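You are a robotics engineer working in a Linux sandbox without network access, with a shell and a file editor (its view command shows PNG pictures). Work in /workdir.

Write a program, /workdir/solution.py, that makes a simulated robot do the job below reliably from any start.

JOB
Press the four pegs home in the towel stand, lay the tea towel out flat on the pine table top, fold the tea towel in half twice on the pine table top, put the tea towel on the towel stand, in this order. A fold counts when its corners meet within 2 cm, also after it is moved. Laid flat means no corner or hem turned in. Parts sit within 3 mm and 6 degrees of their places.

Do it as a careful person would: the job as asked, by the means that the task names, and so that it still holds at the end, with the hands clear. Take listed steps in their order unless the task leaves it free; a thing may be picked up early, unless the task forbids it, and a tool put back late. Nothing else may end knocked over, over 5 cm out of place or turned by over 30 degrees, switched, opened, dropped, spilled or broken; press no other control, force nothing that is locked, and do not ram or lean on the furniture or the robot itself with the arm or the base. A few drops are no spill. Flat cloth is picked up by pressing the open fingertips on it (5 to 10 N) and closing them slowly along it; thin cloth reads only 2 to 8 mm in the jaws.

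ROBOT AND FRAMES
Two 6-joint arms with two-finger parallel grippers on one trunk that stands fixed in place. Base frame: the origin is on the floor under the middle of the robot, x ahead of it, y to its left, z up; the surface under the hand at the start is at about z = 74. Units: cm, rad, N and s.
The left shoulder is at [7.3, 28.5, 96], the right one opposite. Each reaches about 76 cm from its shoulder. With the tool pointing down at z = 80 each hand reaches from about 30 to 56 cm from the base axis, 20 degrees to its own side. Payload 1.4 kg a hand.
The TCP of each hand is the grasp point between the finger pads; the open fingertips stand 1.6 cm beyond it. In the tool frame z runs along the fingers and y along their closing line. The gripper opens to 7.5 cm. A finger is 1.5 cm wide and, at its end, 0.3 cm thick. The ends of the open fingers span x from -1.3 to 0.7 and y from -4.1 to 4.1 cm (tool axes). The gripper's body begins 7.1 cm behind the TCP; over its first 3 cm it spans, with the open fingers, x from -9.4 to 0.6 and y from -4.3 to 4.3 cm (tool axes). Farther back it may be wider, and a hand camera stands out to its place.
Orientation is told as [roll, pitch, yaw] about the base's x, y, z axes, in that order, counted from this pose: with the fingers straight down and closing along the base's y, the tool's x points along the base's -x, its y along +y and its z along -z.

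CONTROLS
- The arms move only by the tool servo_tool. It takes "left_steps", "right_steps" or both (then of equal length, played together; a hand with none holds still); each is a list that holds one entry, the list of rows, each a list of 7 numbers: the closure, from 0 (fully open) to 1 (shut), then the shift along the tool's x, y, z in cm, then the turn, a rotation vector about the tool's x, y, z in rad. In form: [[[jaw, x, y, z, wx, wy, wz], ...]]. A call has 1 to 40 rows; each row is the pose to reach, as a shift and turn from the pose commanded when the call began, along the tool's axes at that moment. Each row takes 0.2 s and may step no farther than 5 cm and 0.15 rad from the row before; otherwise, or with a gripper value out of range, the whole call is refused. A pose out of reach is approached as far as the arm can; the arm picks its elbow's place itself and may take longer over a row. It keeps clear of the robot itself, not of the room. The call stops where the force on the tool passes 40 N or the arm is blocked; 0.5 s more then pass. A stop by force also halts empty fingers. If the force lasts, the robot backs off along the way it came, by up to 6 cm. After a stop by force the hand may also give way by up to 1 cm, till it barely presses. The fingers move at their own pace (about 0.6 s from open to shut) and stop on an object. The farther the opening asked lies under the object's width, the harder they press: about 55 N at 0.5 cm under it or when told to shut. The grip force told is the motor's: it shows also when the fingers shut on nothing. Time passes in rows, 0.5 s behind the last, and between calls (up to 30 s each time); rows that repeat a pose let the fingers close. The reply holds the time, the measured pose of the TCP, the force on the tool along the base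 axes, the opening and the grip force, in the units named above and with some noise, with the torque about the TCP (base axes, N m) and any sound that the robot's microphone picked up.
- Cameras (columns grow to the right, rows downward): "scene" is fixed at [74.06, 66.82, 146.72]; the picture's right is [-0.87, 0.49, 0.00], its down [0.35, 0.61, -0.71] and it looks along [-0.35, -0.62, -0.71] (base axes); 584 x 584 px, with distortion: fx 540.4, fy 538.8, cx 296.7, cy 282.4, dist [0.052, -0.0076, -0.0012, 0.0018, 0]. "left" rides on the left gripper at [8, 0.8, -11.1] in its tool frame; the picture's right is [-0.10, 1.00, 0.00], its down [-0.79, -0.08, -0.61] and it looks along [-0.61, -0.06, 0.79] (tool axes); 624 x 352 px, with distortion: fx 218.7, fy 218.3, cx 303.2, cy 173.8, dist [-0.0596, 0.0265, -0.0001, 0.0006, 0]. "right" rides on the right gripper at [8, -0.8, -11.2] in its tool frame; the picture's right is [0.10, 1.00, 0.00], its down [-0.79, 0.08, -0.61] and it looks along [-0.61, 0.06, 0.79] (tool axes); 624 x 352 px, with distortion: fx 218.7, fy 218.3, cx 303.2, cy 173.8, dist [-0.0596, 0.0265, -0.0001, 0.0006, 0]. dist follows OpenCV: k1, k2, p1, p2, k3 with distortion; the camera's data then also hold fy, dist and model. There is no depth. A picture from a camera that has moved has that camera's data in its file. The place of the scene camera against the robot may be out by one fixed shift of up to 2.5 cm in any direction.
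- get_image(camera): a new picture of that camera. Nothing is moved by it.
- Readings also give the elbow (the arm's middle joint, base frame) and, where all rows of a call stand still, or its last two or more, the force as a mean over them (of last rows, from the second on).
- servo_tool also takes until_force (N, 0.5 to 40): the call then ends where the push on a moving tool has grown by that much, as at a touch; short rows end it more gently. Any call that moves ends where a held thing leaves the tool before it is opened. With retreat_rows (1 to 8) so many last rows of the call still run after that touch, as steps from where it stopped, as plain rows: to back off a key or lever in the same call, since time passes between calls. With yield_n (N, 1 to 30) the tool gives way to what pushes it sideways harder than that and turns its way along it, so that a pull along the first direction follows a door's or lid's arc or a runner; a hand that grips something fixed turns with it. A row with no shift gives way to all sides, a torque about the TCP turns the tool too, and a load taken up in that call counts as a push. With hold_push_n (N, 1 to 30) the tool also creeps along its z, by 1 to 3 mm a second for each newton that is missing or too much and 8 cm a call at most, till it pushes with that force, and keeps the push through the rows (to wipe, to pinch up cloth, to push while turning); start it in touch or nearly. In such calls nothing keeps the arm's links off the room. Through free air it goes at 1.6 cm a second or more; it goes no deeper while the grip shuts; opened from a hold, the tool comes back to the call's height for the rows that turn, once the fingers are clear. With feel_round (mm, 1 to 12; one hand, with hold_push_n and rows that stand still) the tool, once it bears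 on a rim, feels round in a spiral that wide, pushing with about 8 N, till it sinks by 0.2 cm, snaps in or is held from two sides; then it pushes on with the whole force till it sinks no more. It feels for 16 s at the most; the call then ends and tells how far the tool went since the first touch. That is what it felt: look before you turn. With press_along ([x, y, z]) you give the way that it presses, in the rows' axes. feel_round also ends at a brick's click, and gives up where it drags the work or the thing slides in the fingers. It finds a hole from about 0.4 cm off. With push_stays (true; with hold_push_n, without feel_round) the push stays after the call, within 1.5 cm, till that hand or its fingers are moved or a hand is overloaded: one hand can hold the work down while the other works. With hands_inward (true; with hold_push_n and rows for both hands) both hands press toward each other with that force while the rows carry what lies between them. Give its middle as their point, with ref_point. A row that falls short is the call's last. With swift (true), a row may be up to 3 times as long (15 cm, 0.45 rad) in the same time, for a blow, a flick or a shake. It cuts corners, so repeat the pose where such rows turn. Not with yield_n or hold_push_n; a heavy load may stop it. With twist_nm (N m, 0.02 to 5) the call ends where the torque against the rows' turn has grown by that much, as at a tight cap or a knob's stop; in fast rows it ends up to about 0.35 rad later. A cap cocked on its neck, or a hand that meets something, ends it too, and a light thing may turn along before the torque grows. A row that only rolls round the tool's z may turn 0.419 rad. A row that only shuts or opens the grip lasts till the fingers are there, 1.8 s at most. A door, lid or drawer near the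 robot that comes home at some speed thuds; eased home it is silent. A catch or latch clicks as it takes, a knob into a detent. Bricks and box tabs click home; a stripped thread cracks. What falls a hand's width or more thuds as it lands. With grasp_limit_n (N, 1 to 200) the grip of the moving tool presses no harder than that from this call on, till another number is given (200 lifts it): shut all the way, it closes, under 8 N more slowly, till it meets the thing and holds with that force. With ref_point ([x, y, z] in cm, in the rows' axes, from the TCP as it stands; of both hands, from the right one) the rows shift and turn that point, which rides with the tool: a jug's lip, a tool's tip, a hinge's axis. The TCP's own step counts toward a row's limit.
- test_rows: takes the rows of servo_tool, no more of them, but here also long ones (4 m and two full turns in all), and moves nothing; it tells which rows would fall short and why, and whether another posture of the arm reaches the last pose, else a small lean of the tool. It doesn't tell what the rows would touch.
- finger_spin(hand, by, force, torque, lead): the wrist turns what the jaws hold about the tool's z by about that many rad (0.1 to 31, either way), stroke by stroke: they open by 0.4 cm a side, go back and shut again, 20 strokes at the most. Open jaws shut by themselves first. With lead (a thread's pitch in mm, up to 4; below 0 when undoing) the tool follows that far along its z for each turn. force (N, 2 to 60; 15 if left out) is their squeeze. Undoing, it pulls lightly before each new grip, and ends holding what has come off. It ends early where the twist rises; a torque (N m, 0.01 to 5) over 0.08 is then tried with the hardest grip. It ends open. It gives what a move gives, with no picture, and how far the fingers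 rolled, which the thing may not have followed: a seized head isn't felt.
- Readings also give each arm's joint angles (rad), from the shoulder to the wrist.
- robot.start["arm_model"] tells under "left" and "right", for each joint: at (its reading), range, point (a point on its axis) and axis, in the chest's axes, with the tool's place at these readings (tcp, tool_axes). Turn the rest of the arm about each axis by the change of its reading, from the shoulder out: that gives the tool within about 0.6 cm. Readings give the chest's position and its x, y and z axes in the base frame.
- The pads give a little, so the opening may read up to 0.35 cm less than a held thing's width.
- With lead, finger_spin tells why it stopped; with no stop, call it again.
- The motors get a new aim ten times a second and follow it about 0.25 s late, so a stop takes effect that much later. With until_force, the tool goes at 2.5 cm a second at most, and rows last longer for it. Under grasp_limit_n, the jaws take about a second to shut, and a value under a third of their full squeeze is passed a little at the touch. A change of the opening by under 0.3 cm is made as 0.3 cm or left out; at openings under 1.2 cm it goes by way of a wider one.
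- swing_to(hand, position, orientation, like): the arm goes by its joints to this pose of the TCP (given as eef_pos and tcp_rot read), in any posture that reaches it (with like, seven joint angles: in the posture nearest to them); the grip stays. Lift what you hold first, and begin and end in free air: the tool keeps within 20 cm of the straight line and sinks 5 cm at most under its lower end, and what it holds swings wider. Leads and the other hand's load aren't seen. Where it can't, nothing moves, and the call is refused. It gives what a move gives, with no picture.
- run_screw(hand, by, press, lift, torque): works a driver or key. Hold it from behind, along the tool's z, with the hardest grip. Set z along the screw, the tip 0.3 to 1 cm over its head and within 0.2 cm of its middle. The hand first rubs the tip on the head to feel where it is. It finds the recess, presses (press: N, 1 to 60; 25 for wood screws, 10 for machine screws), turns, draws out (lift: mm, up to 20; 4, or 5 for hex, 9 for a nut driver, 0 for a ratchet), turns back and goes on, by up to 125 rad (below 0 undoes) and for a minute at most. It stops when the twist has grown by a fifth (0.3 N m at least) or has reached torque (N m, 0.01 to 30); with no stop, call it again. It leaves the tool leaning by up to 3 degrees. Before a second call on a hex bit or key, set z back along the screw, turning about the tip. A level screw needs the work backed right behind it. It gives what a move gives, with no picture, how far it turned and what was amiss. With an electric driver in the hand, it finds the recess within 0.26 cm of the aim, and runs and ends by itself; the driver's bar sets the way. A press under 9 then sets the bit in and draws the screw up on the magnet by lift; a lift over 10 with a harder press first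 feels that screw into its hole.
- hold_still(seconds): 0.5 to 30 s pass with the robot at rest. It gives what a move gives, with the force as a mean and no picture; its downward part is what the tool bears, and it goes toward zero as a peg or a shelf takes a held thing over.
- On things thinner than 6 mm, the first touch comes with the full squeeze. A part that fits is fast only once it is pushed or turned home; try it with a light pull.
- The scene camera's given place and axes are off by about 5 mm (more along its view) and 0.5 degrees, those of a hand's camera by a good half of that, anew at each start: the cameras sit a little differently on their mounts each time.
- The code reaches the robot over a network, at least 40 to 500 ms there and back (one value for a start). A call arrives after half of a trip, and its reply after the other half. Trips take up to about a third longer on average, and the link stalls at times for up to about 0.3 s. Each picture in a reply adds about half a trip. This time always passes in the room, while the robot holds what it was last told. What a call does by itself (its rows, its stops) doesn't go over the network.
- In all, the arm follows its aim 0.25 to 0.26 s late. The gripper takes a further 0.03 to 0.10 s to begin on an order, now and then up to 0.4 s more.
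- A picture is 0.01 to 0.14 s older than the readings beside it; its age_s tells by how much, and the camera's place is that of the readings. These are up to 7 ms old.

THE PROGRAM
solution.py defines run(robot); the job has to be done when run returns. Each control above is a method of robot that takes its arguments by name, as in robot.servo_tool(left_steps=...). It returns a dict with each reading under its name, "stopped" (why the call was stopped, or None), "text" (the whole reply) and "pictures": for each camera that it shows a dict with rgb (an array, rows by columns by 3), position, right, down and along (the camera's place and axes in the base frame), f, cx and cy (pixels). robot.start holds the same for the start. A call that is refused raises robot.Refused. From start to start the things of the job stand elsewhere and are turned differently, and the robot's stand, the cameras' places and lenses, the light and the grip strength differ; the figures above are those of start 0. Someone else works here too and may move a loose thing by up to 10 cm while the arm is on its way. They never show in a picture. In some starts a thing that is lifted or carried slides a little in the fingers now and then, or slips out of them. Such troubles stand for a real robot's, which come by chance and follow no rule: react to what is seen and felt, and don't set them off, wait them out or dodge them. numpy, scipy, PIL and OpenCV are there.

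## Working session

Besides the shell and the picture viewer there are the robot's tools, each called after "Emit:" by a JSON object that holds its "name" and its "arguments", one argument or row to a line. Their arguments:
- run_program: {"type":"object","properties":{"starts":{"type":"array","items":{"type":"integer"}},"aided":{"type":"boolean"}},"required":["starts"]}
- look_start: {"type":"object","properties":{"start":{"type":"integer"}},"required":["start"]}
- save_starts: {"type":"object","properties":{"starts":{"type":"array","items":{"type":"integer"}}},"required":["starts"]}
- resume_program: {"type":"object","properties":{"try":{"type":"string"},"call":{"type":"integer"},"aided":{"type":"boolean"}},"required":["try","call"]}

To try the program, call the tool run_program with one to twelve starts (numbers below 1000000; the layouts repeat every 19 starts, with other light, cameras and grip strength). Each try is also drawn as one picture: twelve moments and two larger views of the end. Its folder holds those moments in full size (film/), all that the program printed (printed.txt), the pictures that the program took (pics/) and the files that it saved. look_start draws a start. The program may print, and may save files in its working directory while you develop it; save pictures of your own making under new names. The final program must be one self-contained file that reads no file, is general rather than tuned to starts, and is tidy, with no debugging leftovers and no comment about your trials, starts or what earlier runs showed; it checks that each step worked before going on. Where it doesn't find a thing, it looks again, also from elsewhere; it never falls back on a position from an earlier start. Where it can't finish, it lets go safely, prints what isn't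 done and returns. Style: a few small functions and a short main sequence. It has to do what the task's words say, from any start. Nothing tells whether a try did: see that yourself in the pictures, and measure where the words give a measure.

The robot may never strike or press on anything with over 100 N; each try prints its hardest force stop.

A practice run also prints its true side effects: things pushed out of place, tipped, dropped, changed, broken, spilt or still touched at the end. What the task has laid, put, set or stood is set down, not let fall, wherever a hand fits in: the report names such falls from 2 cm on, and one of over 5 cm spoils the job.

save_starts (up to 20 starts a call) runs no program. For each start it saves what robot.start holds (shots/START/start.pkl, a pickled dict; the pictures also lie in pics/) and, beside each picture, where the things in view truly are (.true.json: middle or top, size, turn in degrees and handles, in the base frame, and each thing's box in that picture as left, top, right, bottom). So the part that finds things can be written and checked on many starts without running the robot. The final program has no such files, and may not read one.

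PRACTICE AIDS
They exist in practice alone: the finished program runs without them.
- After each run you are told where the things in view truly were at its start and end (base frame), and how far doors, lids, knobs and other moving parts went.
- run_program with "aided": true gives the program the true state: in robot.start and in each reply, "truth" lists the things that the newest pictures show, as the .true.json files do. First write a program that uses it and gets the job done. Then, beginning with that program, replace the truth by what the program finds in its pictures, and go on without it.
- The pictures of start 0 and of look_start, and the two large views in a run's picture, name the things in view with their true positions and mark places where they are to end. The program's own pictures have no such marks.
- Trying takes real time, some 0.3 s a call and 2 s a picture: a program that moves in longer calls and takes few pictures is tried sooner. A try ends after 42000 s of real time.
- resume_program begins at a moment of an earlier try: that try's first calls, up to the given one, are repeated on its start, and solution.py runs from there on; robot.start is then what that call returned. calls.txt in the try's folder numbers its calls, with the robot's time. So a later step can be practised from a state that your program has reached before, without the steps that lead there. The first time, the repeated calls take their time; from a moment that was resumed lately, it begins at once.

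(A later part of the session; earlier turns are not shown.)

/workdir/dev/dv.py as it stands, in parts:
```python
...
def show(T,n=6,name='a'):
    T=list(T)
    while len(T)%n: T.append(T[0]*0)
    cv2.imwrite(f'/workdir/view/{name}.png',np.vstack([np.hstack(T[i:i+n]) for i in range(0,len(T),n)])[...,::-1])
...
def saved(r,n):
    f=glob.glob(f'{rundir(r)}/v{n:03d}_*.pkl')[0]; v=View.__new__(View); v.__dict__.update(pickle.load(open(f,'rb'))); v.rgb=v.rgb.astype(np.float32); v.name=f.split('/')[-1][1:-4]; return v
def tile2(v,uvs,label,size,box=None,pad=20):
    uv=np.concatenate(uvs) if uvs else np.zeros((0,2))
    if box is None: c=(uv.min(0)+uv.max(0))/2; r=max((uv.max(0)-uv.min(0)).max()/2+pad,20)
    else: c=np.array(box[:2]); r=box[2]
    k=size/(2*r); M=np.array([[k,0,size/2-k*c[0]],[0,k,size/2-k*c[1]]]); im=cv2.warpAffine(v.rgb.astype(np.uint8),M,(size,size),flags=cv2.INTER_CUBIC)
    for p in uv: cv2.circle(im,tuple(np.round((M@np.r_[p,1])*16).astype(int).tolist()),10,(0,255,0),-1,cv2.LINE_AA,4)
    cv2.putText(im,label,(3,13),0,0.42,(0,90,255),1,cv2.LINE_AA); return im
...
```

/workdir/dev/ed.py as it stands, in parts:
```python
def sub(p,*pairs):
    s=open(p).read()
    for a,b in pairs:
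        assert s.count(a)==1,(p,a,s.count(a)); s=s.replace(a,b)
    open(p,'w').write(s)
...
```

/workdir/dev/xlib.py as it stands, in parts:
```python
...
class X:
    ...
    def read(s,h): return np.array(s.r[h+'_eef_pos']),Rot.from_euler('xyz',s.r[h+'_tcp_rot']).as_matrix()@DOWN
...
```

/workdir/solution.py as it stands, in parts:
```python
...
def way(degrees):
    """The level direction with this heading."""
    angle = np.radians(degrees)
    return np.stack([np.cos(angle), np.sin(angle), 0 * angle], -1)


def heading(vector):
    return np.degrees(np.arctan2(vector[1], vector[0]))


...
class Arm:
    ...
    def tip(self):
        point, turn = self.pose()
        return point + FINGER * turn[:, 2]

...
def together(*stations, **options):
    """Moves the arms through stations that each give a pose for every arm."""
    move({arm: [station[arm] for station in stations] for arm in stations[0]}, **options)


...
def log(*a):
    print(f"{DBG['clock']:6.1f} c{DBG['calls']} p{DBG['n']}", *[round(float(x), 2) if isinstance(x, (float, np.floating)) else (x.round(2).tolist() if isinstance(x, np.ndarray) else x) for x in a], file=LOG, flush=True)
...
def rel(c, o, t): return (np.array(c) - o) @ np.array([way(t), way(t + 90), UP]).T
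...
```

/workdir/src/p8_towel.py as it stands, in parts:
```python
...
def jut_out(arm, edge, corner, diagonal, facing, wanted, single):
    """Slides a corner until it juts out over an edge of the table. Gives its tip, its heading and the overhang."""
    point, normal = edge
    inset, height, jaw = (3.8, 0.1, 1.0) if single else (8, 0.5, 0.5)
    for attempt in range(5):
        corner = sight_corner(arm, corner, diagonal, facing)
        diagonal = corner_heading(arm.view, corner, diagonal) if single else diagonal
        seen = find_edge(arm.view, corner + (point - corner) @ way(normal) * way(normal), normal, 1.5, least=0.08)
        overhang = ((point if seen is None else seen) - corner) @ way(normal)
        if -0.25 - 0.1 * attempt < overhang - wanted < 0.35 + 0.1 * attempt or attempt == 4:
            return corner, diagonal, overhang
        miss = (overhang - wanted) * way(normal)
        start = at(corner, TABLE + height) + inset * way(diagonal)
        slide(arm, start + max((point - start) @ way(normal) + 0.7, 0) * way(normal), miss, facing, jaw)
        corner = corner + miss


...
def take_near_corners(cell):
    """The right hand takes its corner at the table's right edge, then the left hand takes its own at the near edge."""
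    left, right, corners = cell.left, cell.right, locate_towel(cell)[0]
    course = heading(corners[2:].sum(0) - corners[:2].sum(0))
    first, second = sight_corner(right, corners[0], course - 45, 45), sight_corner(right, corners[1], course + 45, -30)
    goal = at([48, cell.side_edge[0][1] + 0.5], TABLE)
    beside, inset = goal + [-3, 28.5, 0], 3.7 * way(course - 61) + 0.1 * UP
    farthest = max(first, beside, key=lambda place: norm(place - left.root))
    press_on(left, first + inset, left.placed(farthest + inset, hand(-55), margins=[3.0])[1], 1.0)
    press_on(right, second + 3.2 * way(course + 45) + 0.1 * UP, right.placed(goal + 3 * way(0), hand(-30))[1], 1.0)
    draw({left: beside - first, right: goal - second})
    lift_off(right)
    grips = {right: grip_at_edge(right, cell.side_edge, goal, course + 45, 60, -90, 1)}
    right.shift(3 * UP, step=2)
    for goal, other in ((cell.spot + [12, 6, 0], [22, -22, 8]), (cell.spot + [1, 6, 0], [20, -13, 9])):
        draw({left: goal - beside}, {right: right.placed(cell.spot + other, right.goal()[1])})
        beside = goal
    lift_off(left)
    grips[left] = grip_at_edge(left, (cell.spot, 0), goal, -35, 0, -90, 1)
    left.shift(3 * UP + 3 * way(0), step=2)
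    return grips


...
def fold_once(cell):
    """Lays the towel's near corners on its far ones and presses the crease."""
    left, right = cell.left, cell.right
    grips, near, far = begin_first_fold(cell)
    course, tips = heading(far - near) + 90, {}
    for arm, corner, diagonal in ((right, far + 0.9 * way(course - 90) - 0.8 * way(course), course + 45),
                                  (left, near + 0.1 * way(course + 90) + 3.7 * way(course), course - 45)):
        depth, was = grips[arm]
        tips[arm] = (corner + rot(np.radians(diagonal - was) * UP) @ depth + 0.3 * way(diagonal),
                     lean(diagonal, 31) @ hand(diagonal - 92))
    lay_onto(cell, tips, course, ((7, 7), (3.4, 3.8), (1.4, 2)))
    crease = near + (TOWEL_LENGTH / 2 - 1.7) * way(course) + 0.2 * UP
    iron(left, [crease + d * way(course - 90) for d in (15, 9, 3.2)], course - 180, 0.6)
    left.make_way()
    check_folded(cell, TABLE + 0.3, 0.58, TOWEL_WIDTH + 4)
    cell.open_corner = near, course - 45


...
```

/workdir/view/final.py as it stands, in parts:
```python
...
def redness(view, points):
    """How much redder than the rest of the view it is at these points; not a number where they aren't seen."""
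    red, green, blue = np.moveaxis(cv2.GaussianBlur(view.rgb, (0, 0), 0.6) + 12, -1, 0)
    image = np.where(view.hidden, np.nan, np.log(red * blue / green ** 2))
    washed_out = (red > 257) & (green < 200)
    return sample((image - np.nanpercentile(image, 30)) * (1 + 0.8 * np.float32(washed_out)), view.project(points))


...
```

View /workdir/view/a.png

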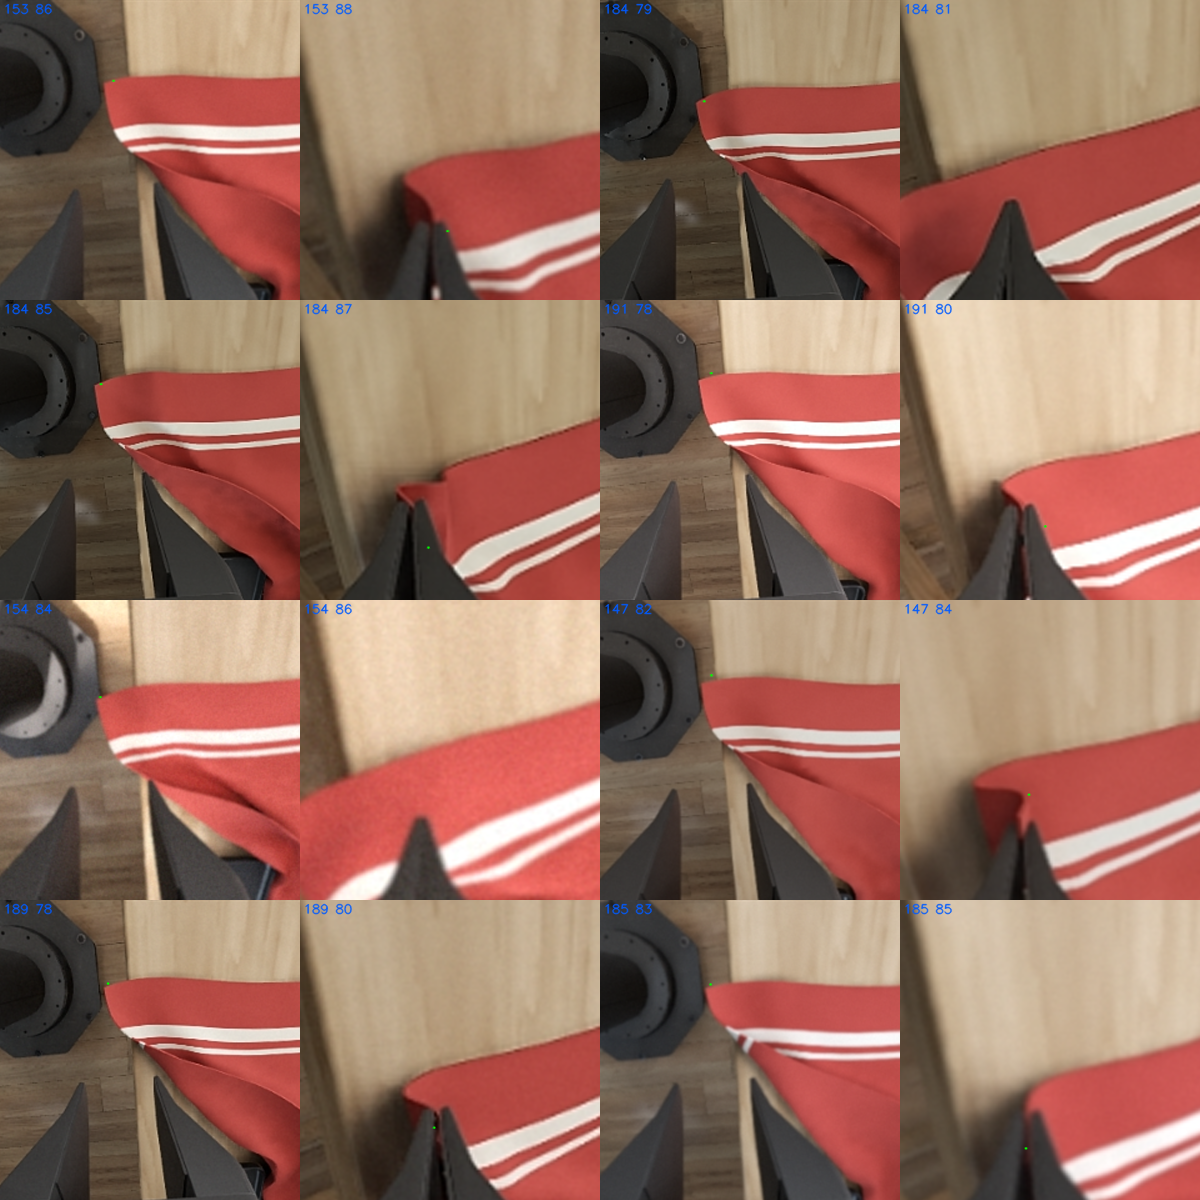

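```bash
cd /workdir && cat > dev/gd2.py <<'E'
exec(open('/workdir/dev/dv.py').read())
rows=[]
for run in sys.argv[1:]:
  for f in sorted(glob.glob(f'/workdir/runs/{run}_start*/data.jsonl')):
    D=[json.loads(l) for l in open(f)]; r=f.split('/')[-2]
    F=[d for d in D if d['kind']=='face']
    for k,d in enumerate(F):
        if len(d['at'])!=1 or d['side']!='left' or d['w']<0.02 or not d['jaws'] or d['jaws'][0][2]>2: continue
        v=saved(r,d['n']); p,R=v.pose; tip=p+1.6*R[:,2]; out=-R[:,1]*np.sign(R[2,1])
        ys,xs=np.meshgrid(np.arange(-3,3,0.05),np.arange(-4,2,0.05))
        G=tip+ys[...,None]*out+xs[...,None]*R[:,0]
        red=redness(v,G)>0.24
        prof=[ (ys[red&(abs(xs-x0)<0.25)].max() if (red&(abs(xs-x0)<0.25)).any() else -3) for x0 in (-1.5,-2,-2.5,-3,-3.5)]
        rows.append((r,k,d['n'],d['jaws'][0],np.array(prof),(red&(ys>0.3)).sum()*0.0025))
rows.sort(key=lambda x:-x[3][2])
for x in rows[:22]: print(x[0][9:],*x[1:5],'%.2f'%x[5])
A=np.array([[x[3][2],x[5],*x[4]] for x in rows]); print(np.corrcoef(A.T)[0]); print(np.percentile(A[22:],[50,90,100],axis=0))
T=[]
for x in rows[:12]+rows[40:46]+rows[-6:]:
    v=saved(x[0],x[2]); T.append(tile2(v,[],x[0][9:]+' k%d %.1f'%(x[1],x[3][2]),200,(310,115,50)))
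show(T,6)
E
python3 dev/gd2.py 119 120 121 123
```

```text
153 1 88 [-0.05, 0.35, -0.0] [-2.05 -2.15 -2.45 -2.65 -2.9 ] 0.24
184 2 87 [-0.37, -0.24, -0.04] [-1.9  -2.1  -2.35 -2.55 -2.9 ] 0.29
191 1 80 [0.3, 0.32, -0.17] [-1.95 -2.3  -2.4  -2.7  -2.9 ] 0.21
147 1 84 [1.29, 0.04, -0.23] [-1.95 -2.15 -2.35 -2.65 -2.9 ] 1.21
191 3 103 [0.57, 0.27, -0.67] [-1.95 -2.2  -2.45 -2.65 -2.9 ] 0.32
145 1 102 [1.15, 0.06, -0.69] [-1.9  -2.15 -2.4  -2.65 -2.9 ] 0.22
154 2 89 [0.49, -0.27, -0.74] [-1.95 -2.15 -2.45 -2.65 -2.9 ] 0.88
151 1 84 [0.7, 0.15, -0.84] [-1.9  -2.2  -2.4  -2.65 -2.9 ] 0.17
168 1 81 [0.3, 0.25, -0.96] [-2.05 -2.15 -2.5  -2.6  -2.9 ] 0.11
145 3 125 [0.65, 0.05, -0.97] [-1.95 -2.25 -2.45 -2.7  -2.9 ] 0.40
189 1 80 [0.77, 0.11, -1.0] [-1.95 -2.2  -2.35 -2.65 -2.9 ] 0.14
163 1 86 [0.04, -0.15, -1.02] [-1.85 -2.1  -2.3  -2.5  -2.85] 0.04
151 3 107 [0.28, 0.09, -1.03] [-1.95 -2.15 -2.45 -2.65 -2.9 ] 0.18
174 1 82 [0.97, 0.05, -1.03] [-1.95 -2.2  -2.45 -2.65 -2.9 ] 0.31
186 1 82 [0.39, 0.09, -1.05] [-1.95 -2.15 -2.35 -2.65 -2.9 ] 0.43
147 3 107 [0.86, 0.08, -1.07] [-1.9  -2.15 -2.35 -2.65 -2.9 ] 0.30
155 1 98 [0.67, -0.05, -1.07] [-1.9  -2.15 -2.4  -2.7  -2.85] 0.24
187 1 81 [0.61, 0.28, -1.07] [-2.   -2.2  -2.4  -2.65 -2.9 ] 0.00
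169 1 80 [0.76, -0.16, -1.08] [-2.05 -2.1  -2.4  -2.6  -2.85] 0.14
172 1 81 [0.59, 0.13, -1.09] [-2.05 -2.2  -2.4  -2.65 -2.85] 0.09
176 1 79 [1.06, -0.09, -1.11] [-2.15 -2.2  -2.5  -2.65 -2.9 ] 0.02
174 3 105 [0.31, -0.03, -1.12] [-1.95 -2.2  -2.45 -2.65 -2.9 ] 0.41
[ 1.    0.63 -0.14  0.08 -0.01  0.12  0.01]
[[-1.59  0.   -1.95 -2.2  -2.4  -2.65 -2.9 ]
 [-1.22  0.09 -1.9  -2.15 -2.35 -2.6  -2.85]
 [-1.13  0.26 -1.9  -2.1  -2.3  -2.55 -2.8 ]]
```

View /workdir/view/a.png

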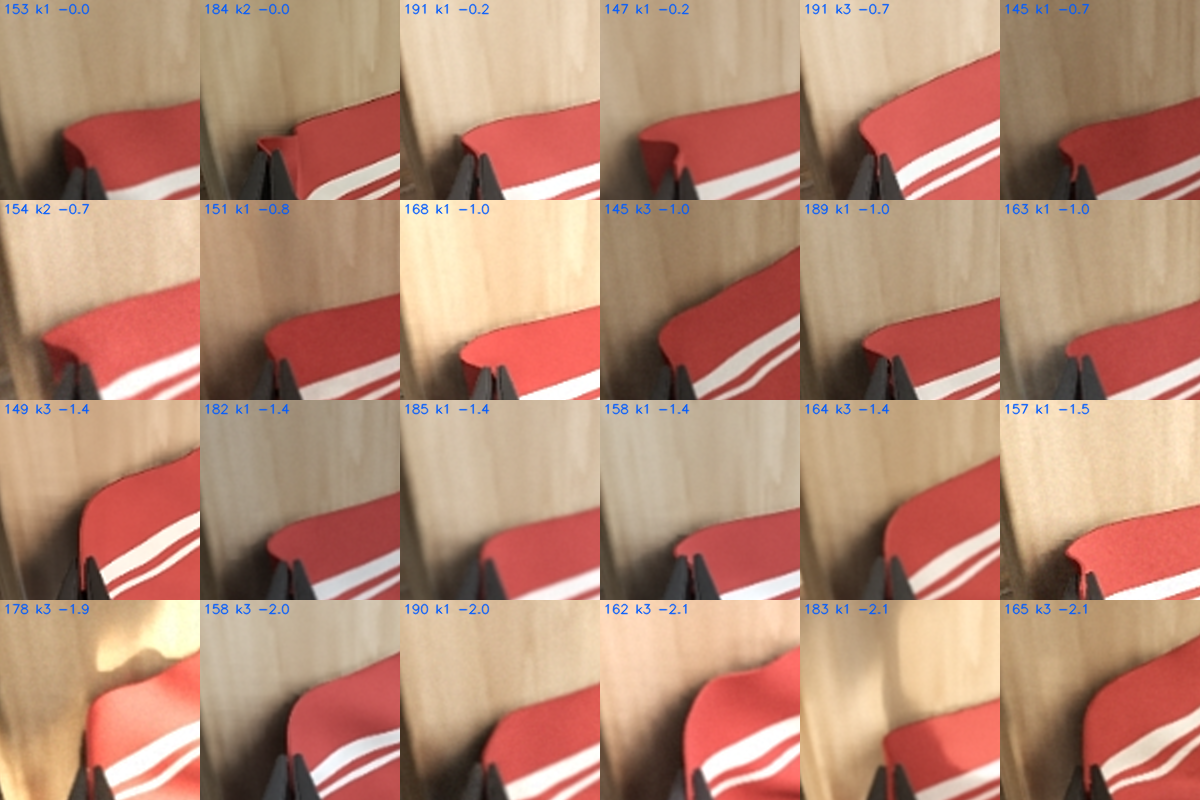

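```bash
cd /workdir && cp -r src src_123
python3 - <<'E'
exec(open('dev/ed.py').read())
sub('src/p8_towel.py',
("-0.25 - 0.1 * attempt < overhang - wanted < 0.35 + 0.1 * attempt","-0.25 - 0.1 * attempt < overhang - wanted < 0.27 + 0.03 * attempt"),
("(cell.spot + [12, 6, 0], [22, -22, 8])","(cell.spot + [12, 9.5, 0], [22, -18.5, 8])"),
("""    course, tips = heading(far - near) + 90, {}
""","""    course, tips = heading(far - near) + 90, {}
    held = partial(hem_held, cell, (near + far) / 2 + 0.5 * way(course + 90), course - 2.4)
    together(held(23.5, 18.2, 35), held(14.3, 11.5, -3, 14), step=2)
    log('rolled', (left.tip() - near) @ way(course), (right.tip() - far) @ way(course))
"""),
("3.7 * way(course), course - 45","2.6 * way(course), course - 45"))
E
cat dev/c.sh; dev/c.sh; wc -l solution.py
```

```text
#!/bin/bash
# c.sh ["experiment body"]: build src + diagnostics (+ resume experiment)
cd /workdir
if [ -n "$1" ]; then sed -n '1,/^    return cell/p' dev/clib.py > dev/var.py; printf 'def experiment(robot):\n    %s\n' "$1" >> dev/var.py; ./build.sh dev/spy.py dev/var.py; else ./build.sh dev/spy.py; fi
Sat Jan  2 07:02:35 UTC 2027
1661 solution.py
```

Emit:
{"name": "run_program", "arguments": {
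  "starts": [192,193,194,195,196,197,198,199,200,201,202,203],
  "aided": true
}}

```text
start 192: the program ran to its end; ended at 905 s after 619 calls; force stops 2, the hardest at 42 N; side effects: none; picture: runs/124_start192/film.png
truly, at the start (base frame, cm): towel stand middle [49.7, 41.4, 74.8], turned -82.0 degrees; pine peg middle [37.3, -19.6, 77.4], turned -95.0 degrees; pine peg middle [36.9, -24.8, 77.4], turned -95.0 degrees; pine peg middle [36.5, -30.0, 77.4], turned -95.0 degrees; pine peg middle [36.0, -35.2, 77.4], turned -95.0 degrees; tea towel middle [58.4, -30.1, 75.2], its own corners [[44.1, -16.2, 74.1], [46.0, -40.5, 74.1], [71.2, -42.8, 74.1], [70.9, -19.5, 74.1]], 48% lying open; pine table top top [69.5, 40.0, 74.0], turned -90.0 degrees; towel stand top [49.7, 41.4, 75.7], turned -82.0 degrees; peg tray middle [36.7, -27.4, 74.6], turned -95.0 degrees
truly, at the end (base frame, cm): towel stand middle [49.7, 41.4, 74.8], turned -82.0 degrees; pine peg middle [63.4, 31.0, 77.5], turned -29.0 degrees; pine peg middle [35.9, 51.8, 77.5], turned 21.0 degrees; pine peg middle [60.1, 55.2, 77.5], turned 10.0 degrees; pine peg middle [39.2, 27.6, 77.5], turned -9.0 degrees; tea towel middle [51.6, 41.9, 76.2], its own corners [[40.1, 38.3, 76.3], [39.7, 38.4, 75.8], [39.5, 38.8, 75.9], [40.3, 38.5, 76.2]], 28% lying open; pine table top top [69.5, 40.0, 74.0], turned -90.0 degrees; towel stand top [49.7, 41.4, 75.7], turned -82.0 degrees; peg tray middle [36.7, -27.4, 74.6], turned -94.0 degrees
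real s 2211

start 193: the program ran to its end; ended at 1291 s after 737 calls; force stops 0; side effects: none; picture: runs/124_start193/film.png
truly, at the start (base frame, cm): towel stand middle [51.1, 34.1, 74.8], turned -65.0 degrees; pine peg middle [35.9, -23.4, 77.4], turned -89.0 degrees; pine peg middle [36.0, -28.6, 77.4], turned -89.0 degrees; pine peg middle [36.1, -33.8, 77.4], turned -89.0 degrees; pine peg middle [36.2, -39.0, 77.4], turned -89.0 degrees; tea towel middle [58.4, -30.1, 75.2], its own corners [[44.1, -16.2, 74.1], [46.0, -40.5, 74.1], [71.2, -42.8, 74.1], [70.9, -19.5, 74.1]], 48% lying open; pine table top top [69.5, 40.0, 74.0], turned -90.0 degrees; towel stand top [51.1, 34.1, 75.7], turned -65.0 degrees; peg tray middle [36.0, -31.2, 74.6], turned -89.0 degrees
truly, at the end (base frame, cm): towel stand middle [51.1, 34.1, 74.8], turned -65.0 degrees; pine peg middle [57.0, 50.3, 77.5], turned 2.0 degrees; pine peg middle [67.3, 28.1, 77.5], turned -14.0 degrees; pine peg middle [34.9, 40.1, 77.5], turned 22.0 degrees; pine peg middle [45.1, 17.9, 77.5], turned -5.0 degrees; tea towel middle [53.0, 33.6, 76.5], its own corners [[41.6, 28.5, 76.1], [42.3, 28.5, 75.8], [42.3, 29.2, 76.0], [42.0, 30.3, 76.4]], 26% lying open; pine table top top [69.5, 40.0, 74.0], turned -90.0 degrees; towel stand top [51.1, 34.1, 75.7], turned -65.0 degrees; peg tray middle [36.0, -31.2, 74.6], turned -89.0 degrees
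real s 2928

start 194: the program ran to its end; ended at 854 s after 693 calls; force stops 0; side effects: none; picture: runs/124_start194/film.png
truly, at the start (base frame, cm): towel stand middle [52.1, 24.2, 74.8], turned -116.0 degrees; pine peg middle [36.4, -20.9, 77.4], turned -86.0 degrees; pine peg middle [36.8, -26.1, 77.4], turned -86.0 degrees; pine peg middle [37.2, -31.3, 77.4], turned -86.0 degrees; pine peg middle [37.5, -36.5, 77.4], turned -86.0 degrees; tea towel middle [58.4, -30.1, 75.2], its own corners [[44.1, -16.2, 74.1], [46.0, -40.5, 74.1], [71.2, -42.8, 74.1], [70.9, -19.5, 74.1]], 48% lying open; pine table top top [69.5, 40.0, 74.0], turned -90.0 degrees; towel stand top [52.1, 24.2, 75.7], turned -116.0 degrees; peg tray middle [37.0, -28.7, 74.6], turned -86.0 degrees
truly, at the end (base frame, cm): towel stand middle [52.1, 24.2, 74.8], turned -116.0 degrees; pine peg middle [35.8, 18.5, 77.5], turned -43.0 degrees; pine peg middle [46.5, 40.5, 77.5], turned 1.0 degrees; pine peg middle [68.4, 29.8, 77.6], turned 1.0 degrees; pine peg middle [57.7, 7.8, 77.5], turned -15.0 degrees; tea towel middle [53.9, 23.4, 76.5], its own corners [[41.8, 25.3, 76.3], [42.8, 26.3, 75.8], [41.7, 26.0, 76.0], [43.4, 24.9, 76.1]], 27% lying open; pine table top top [69.5, 40.0, 74.0], turned -90.0 degrees; towel stand top [52.1, 24.2, 75.7], turned -116.0 degrees; peg tray middle [37.0, -28.7, 74.6], turned -86.0 degrees
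real s 2200

start 195: the program ran to its end; ended at 781 s after 610 calls; force stops 0; side effects: none; picture: runs/124_start195/film.png
truly, at the start (base frame, cm): towel stand middle [49.5, 34.2, 74.8], turned -69.0 degrees; pine peg middle [38.3, -23.5, 77.4], turned -93.0 degrees; pine peg middle [38.0, -28.7, 77.4], turned -93.0 degrees; pine peg middle [37.7, -33.9, 77.4], turned -93.0 degrees; pine peg middle [37.4, -39.1, 77.4], turned -93.0 degrees; tea towel middle [58.4, -30.1, 75.2], its own corners [[44.1, -16.2, 74.1], [46.0, -40.5, 74.1], [71.2, -42.8, 74.1], [70.9, -19.5, 74.1]], 48% lying open; pine table top top [69.5, 40.0, 74.0], turned -90.0 degrees; towel stand top [49.5, 34.2, 75.7], turned -69.0 degrees; peg tray middle [37.8, -31.3, 74.6], turned -93.0 degrees
truly, at the end (base frame, cm): towel stand middle [49.5, 34.2, 74.8], turned -69.0 degrees; pine peg middle [33.8, 41.3, 77.5], turned 2.0 degrees; pine peg middle [56.6, 50.0, 77.5], turned 8.0 degrees; pine peg middle [65.2, 27.2, 77.5], turned -7.0 degrees; pine peg middle [42.4, 18.5, 77.5], turned -10.0 degrees; tea towel middle [50.8, 35.4, 76.4], its own corners [[40.3, 29.1, 76.3], [40.3, 28.9, 75.8], [39.6, 29.6, 76.0], [40.6, 29.7, 76.2]], 27% lying open; pine table top top [69.5, 40.0, 74.0], turned -90.0 degrees; towel stand top [49.5, 34.2, 75.7], turned -69.0 degrees; peg tray middle [37.8, -31.3, 74.6], turned -93.0 degrees
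real s 1955

start 196: the program ran to its end; ended at 845 s after 624 calls; force stops 0; side effects: none; picture: runs/124_start196/film.png
truly, at the start (base frame, cm): towel stand middle [50.0, 33.9, 74.8], turned -97.0 degrees; pine peg middle [35.8, -19.5, 77.4], turned -89.0 degrees; pine peg middle [35.9, -24.7, 77.4], turned -89.0 degrees; pine peg middle [36.0, -29.9, 77.4], turned -89.0 degrees; pine peg middle [36.0, -35.1, 77.4], turned -89.0 degrees; tea towel middle [58.4, -30.1, 75.2], its own corners [[44.1, -16.2, 74.1], [46.0, -40.5, 74.1], [71.2, -42.8, 74.1], [70.9, -19.5, 74.1]], 48% lying open; pine table top top [69.5, 40.0, 74.0], turned -90.0 degrees; towel stand top [50.0, 33.9, 75.7], turned -97.0 degrees; peg tray middle [35.9, -27.3, 74.6], turned -89.0 degrees
truly, at the end (base frame, cm): towel stand middle [49.9, 33.8, 74.8], turned -97.0 degrees; pine peg middle [60.5, 20.2, 77.5], turned -31.0 degrees; pine peg middle [63.5, 44.4, 77.5], turned -6.0 degrees; pine peg middle [39.3, 47.4, 77.5], turned 25.0 degrees; pine peg middle [36.2, 23.2, 77.5], turned -5.0 degrees; tea towel middle [52.0, 34.7, 76.4], its own corners [[39.6, 33.5, 76.2], [39.7, 33.1, 75.8], [39.6, 33.6, 75.9], [40.5, 34.8, 76.2]], 27% lying open; pine table top top [69.5, 40.0, 74.0], turned -90.0 degrees; towel stand top [49.9, 33.8, 75.7], turned -97.0 degrees; peg tray middle [35.9, -27.3, 74.6], turned -89.0 degrees
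real s 2076

start 197: the program ran to its end; ended at 874 s after 622 calls; force stops 0; side effects: none; picture: runs/124_start197/film.png
truly, at the start (base frame, cm): towel stand middle [48.9, 41.0, 74.8], turned -74.0 degrees; pine peg middle [37.4, -23.5, 77.4], turned -94.0 degrees; pine peg middle [37.1, -28.7, 77.4], turned -94.0 degrees; pine peg middle [36.8, -33.9, 77.4], turned -94.0 degrees; pine peg middle [36.5, -39.1, 77.4], turned -94.0 degrees; tea towel middle [58.4, -30.1, 75.2], its own corners [[44.1, -16.2, 74.1], [46.0, -40.5, 74.1], [71.2, -42.8, 74.1], [70.9, -19.5, 74.1]], 48% lying open; pine table top top [69.5, 40.0, 74.0], turned -90.0 degrees; towel stand top [48.9, 41.0, 75.7], turned -74.0 degrees; peg tray middle [37.0, -31.3, 74.6], turned -94.0 degrees
truly, at the end (base frame, cm): towel stand middle [48.9, 41.0, 74.8], turned -74.0 degrees; pine peg middle [57.3, 56.1, 77.5], turned 5.0 degrees; pine peg middle [33.8, 49.4, 77.5], turned 20.0 degrees; pine peg middle [64.0, 32.6, 77.5], turned 7.0 degrees; pine peg middle [40.5, 25.9, 77.5], turned 0.0 degrees; tea towel middle [50.2, 41.3, 76.3], its own corners [[39.4, 35.9, 76.3], [39.1, 37.0, 75.8], [38.6, 36.1, 76.1], [38.9, 36.7, 76.2]], 26% lying open; pine table top top [69.5, 40.0, 74.0], turned -90.0 degrees; towel stand top [48.9, 41.0, 75.7], turned -74.0 degrees; peg tray middle [37.0, -31.3, 74.6], turned -94.0 degrees
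real s 2082

start 198: the program ran to its end; ended at 785 s after 619 calls; force stops 0; side effects: none; picture: runs/124_start198/film.png
truly, at the start (base frame, cm): towel stand middle [50.2, 30.3, 74.8], turned -72.0 degrees; pine peg middle [37.4, -20.1, 77.4], turned -91.0 degrees; pine peg middle [37.3, -25.3, 77.4], turned -91.0 degrees; pine peg middle [37.3, -30.5, 77.4], turned -91.0 degrees; pine peg middle [37.2, -35.7, 77.4], turned -91.0 degrees; tea towel middle [58.4, -30.1, 75.2], its own corners [[44.1, -16.2, 74.1], [46.0, -40.5, 74.1], [71.2, -42.8, 74.1], [70.9, -19.5, 74.1]], 48% lying open; pine table top top [69.5, 40.0, 74.0], turned -90.0 degrees; towel stand top [50.2, 30.3, 75.7], turned -72.0 degrees; peg tray middle [37.3, -27.9, 74.6], turned -91.0 degrees
truly, at the end (base frame, cm): towel stand middle [49.9, 30.3, 74.8], turned -73.0 degrees; pine peg middle [34.6, 38.2, 77.5], turned -4.0 degrees; pine peg middle [57.9, 45.5, 77.5], turned -1.0 degrees; pine peg middle [65.2, 22.2, 77.5], turned -16.0 degrees; pine peg middle [41.9, 15.0, 77.5], turned -15.0 degrees; tea towel middle [49.7, 31.1, 76.6], its own corners [[39.4, 25.0, 76.2], [39.6, 26.0, 75.8], [39.2, 26.5, 76.0], [39.2, 26.4, 76.2]], 24% lying open; pine table top top [69.5, 40.0, 74.0], turned -90.0 degrees; towel stand top [49.9, 30.3, 75.7], turned -73.0 degrees; peg tray middle [37.3, -27.9, 74.6], turned -91.0 degrees
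real s 2007

start 199: the program ran to its end; ended at 818 s after 602 calls; force stops 0; side effects: none; picture: runs/124_start199/film.png
truly, at the start (base frame, cm): towel stand middle [50.0, 35.6, 74.8], turned -95.0 degrees; pine peg middle [37.8, -24.1, 77.4], turned -89.0 degrees; pine peg middle [37.9, -29.3, 77.4], turned -89.0 degrees; pine peg middle [38.0, -34.5, 77.4], turned -89.0 degrees; pine peg middle [38.1, -39.7, 77.4], turned -89.0 degrees; tea towel middle [58.4, -30.1, 75.2], its own corners [[44.1, -16.2, 74.1], [46.0, -40.5, 74.1], [71.2, -42.8, 74.1], [70.9, -19.5, 74.1]], 48% lying open; pine table top top [69.5, 40.0, 74.0], turned -90.0 degrees; towel stand top [50.0, 35.6, 75.7], turned -95.0 degrees; peg tray middle [37.9, -31.9, 74.6], turned -89.0 degrees
truly, at the end (base frame, cm): towel stand middle [50.0, 35.6, 74.8], turned -95.0 degrees; pine peg middle [63.2, 46.6, 77.5], turned 0.0 degrees; pine peg middle [38.9, 48.8, 77.5], turned 21.0 degrees; pine peg middle [36.7, 24.5, 77.5], turned -8.0 degrees; pine peg middle [61.0, 22.3, 77.5], turned 2.0 degrees; tea towel middle [50.9, 35.1, 76.4], its own corners [[39.0, 33.6, 76.3], [39.2, 34.0, 75.8], [38.6, 34.3, 76.0], [39.5, 33.6, 76.1]], 27% lying open; pine table top top [69.5, 40.0, 74.0], turned -90.0 degrees; towel stand top [50.0, 35.6, 75.7], turned -95.0 degrees; peg tray middle [37.9, -31.9, 74.6], turned -89.0 degrees
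real s 2022

start 200: the program ran to its end; ended at 1015 s after 610 calls; force stops 0; side effects: none; picture: runs/124_start200/film.png
truly, at the start (base frame, cm): towel stand middle [51.4, 29.5, 74.8], turned -75.0 degrees; pine peg middle [36.8, -19.6, 77.4], turned -87.0 degrees; pine peg middle [37.1, -24.8, 77.4], turned -87.0 degrees; pine peg middle [37.3, -30.0, 77.4], turned -87.0 degrees; pine peg middle [37.6, -35.2, 77.4], turned -87.0 degrees; tea towel middle [58.4, -30.1, 75.2], its own corners [[44.1, -16.2, 74.1], [46.0, -40.5, 74.1], [71.2, -42.8, 74.1], [70.9, -19.5, 74.1]], 48% lying open; pine table top top [69.5, 40.0, 74.0], turned -90.0 degrees; towel stand top [51.4, 29.5, 75.7], turned -75.0 degrees; peg tray middle [37.2, -27.4, 74.6], turned -87.0 degrees
truly, at the end (base frame, cm): towel stand middle [51.2, 29.6, 74.8], turned -75.0 degrees; pine peg middle [36.3, 38.3, 77.5], turned -4.0 degrees; pine peg middle [59.9, 44.6, 77.5], turned 0.0 degrees; pine peg middle [66.1, 21.0, 77.5], turned -18.0 degrees; pine peg middle [42.5, 14.9, 77.6], turned -15.0 degrees; tea towel middle [52.8, 30.7, 76.3], its own corners [[41.4, 26.1, 76.3], [41.1, 26.6, 75.8], [41.2, 26.7, 76.0], [41.2, 27.9, 76.1]], 26% lying open; pine table top top [69.5, 40.0, 74.0], turned -90.0 degrees; towel stand top [51.2, 29.6, 75.7], turned -75.0 degrees; peg tray middle [37.2, -27.4, 74.6], turned -87.0 degrees
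real s 2507

start 201: the program ran to its end; ended at 1080 s after 806 calls; force stops 0; side effects: none; picture: runs/124_start201/film.png
truly, at the start (base frame, cm): towel stand middle [51.5, 37.4, 74.8], turned -100.0 degrees; pine peg middle [36.8, -21.0, 77.4], turned -94.0 degrees; pine peg middle [36.5, -26.2, 77.4], turned -94.0 degrees; pine peg middle [36.1, -31.3, 77.4], turned -94.0 degrees; pine peg middle [35.8, -36.5, 77.4], turned -94.0 degrees; tea towel middle [58.4, -30.0, 75.2], its own corners [[44.1, -16.1, 74.1], [46.0, -40.4, 74.1], [71.2, -42.7, 74.1], [70.9, -19.5, 74.1]], 48% lying open; pine table top top [69.5, 40.0, 74.0], turned -90.0 degrees; towel stand top [51.5, 37.4, 75.7], turned -100.0 degrees; peg tray middle [36.3, -28.7, 74.6], turned -94.0 degrees
truly, at the end (base frame, cm): towel stand middle [51.4, 37.4, 74.8], turned -100.0 degrees; pine peg middle [61.2, 23.2, 77.5], turned -34.0 degrees; pine peg middle [65.6, 47.2, 77.5], turned -1.0 degrees; pine peg middle [41.6, 51.5, 77.5], turned 22.0 degrees; pine peg middle [37.2, 27.5, 77.5], turned -2.0 degrees; tea towel middle [52.0, 35.9, 76.5], its own corners [[40.6, 35.3, 76.3], [40.3, 34.7, 75.8], [40.1, 35.6, 75.9], [41.0, 35.6, 76.2]], 25% lying open; pine table top top [69.5, 40.0, 74.0], turned -90.0 degrees; towel stand top [51.4, 37.4, 75.7], turned -100.0 degrees; peg tray middle [36.3, -28.7, 74.6], turned -94.0 degrees
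real s 2666

start 202: the program ran to its end; ended at 820 s after 641 calls; force stops 0; side effects: none; picture: runs/124_start202/film.png
truly, at the start (base frame, cm): towel stand middle [51.6, 34.6, 74.8], turned -71.0 degrees; pine peg middle [36.3, -24.1, 77.4], turned -87.0 degrees; pine peg middle [36.5, -29.3, 77.4], turned -87.0 degrees; pine peg middle [36.7, -34.5, 77.4], turned -87.0 degrees; pine peg middle [37.0, -39.7, 77.4], turned -87.0 degrees; tea towel middle [58.4, -30.1, 75.2], its own corners [[44.1, -16.2, 74.1], [46.0, -40.5, 74.1], [71.2, -42.8, 74.1], [70.9, -19.5, 74.1]], 48% lying open; pine table top top [69.5, 40.0, 74.0], turned -90.0 degrees; towel stand top [51.6, 34.6, 75.7], turned -71.0 degrees; peg tray middle [36.6, -31.9, 74.6], turned -87.0 degrees
truly, at the end (base frame, cm): towel stand middle [51.4, 34.6, 74.8], turned -71.0 degrees; pine peg middle [35.9, 42.3, 77.5], turned 3.0 degrees; pine peg middle [59.1, 50.1, 77.5], turned 13.0 degrees; pine peg middle [66.9, 26.9, 77.5], turned 9.0 degrees; pine peg middle [43.7, 19.2, 77.5], turned -4.0 degrees; tea towel middle [52.4, 35.5, 76.5], its own corners [[41.4, 30.0, 76.2], [41.3, 30.6, 75.8], [41.1, 30.7, 76.0], [41.5, 31.0, 76.2]], 26% lying open; pine table top top [69.5, 40.0, 74.0], turned -90.0 degrees; towel stand top [51.4, 34.6, 75.7], turned -71.0 degrees; peg tray middle [36.6, -31.9, 74.6], turned -87.0 degrees
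real s 2074

start 203: the program ran to its end; ended at 925 s after 636 calls; force stops 0; side effects: none; picture: runs/124_start203/film.png
truly, at the start (base frame, cm): towel stand middle [51.1, 26.8, 74.8], turned -111.0 degrees; pine peg middle [37.1, -19.8, 77.4], turned -92.0 degrees; pine peg middle [36.9, -25.0, 77.4], turned -92.0 degrees; pine peg middle [36.7, -30.2, 77.4], turned -92.0 degrees; pine peg middle [36.5, -35.4, 77.4], turned -92.0 degrees; tea towel middle [58.4, -30.1, 75.2], its own corners [[44.1, -16.2, 74.1], [46.0, -40.5, 74.1], [71.2, -42.8, 74.1], [70.9, -19.5, 74.1]], 48% lying open; pine table top top [69.5, 40.0, 74.0], turned -90.0 degrees; towel stand top [51.1, 26.8, 75.7], turned -111.0 degrees; peg tray middle [36.8, -27.6, 74.6], turned -92.0 degrees
truly, at the end (base frame, cm): towel stand middle [50.7, 26.7, 74.8], turned -111.0 degrees; pine peg middle [66.5, 33.7, 77.5], turned -16.0 degrees; pine peg middle [43.7, 42.5, 77.5], turned -1.0 degrees; pine peg middle [34.9, 19.7, 77.5], turned -31.0 degrees; pine peg middle [57.7, 10.9, 77.5], turned -18.0 degrees; tea towel middle [50.5, 26.5, 76.2], its own corners [[38.0, 27.2, 77.0], [39.6, 28.0, 75.8], [39.0, 28.6, 75.9], [39.9, 27.2, 76.3]], 28% lying open; pine table top top [69.5, 40.0, 74.0], turned -90.0 degrees; towel stand top [50.7, 26.7, 75.7], turned -111.0 degrees; peg tray middle [36.8, -27.6, 74.6], turned -92.0 degrees
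real s 2339
```

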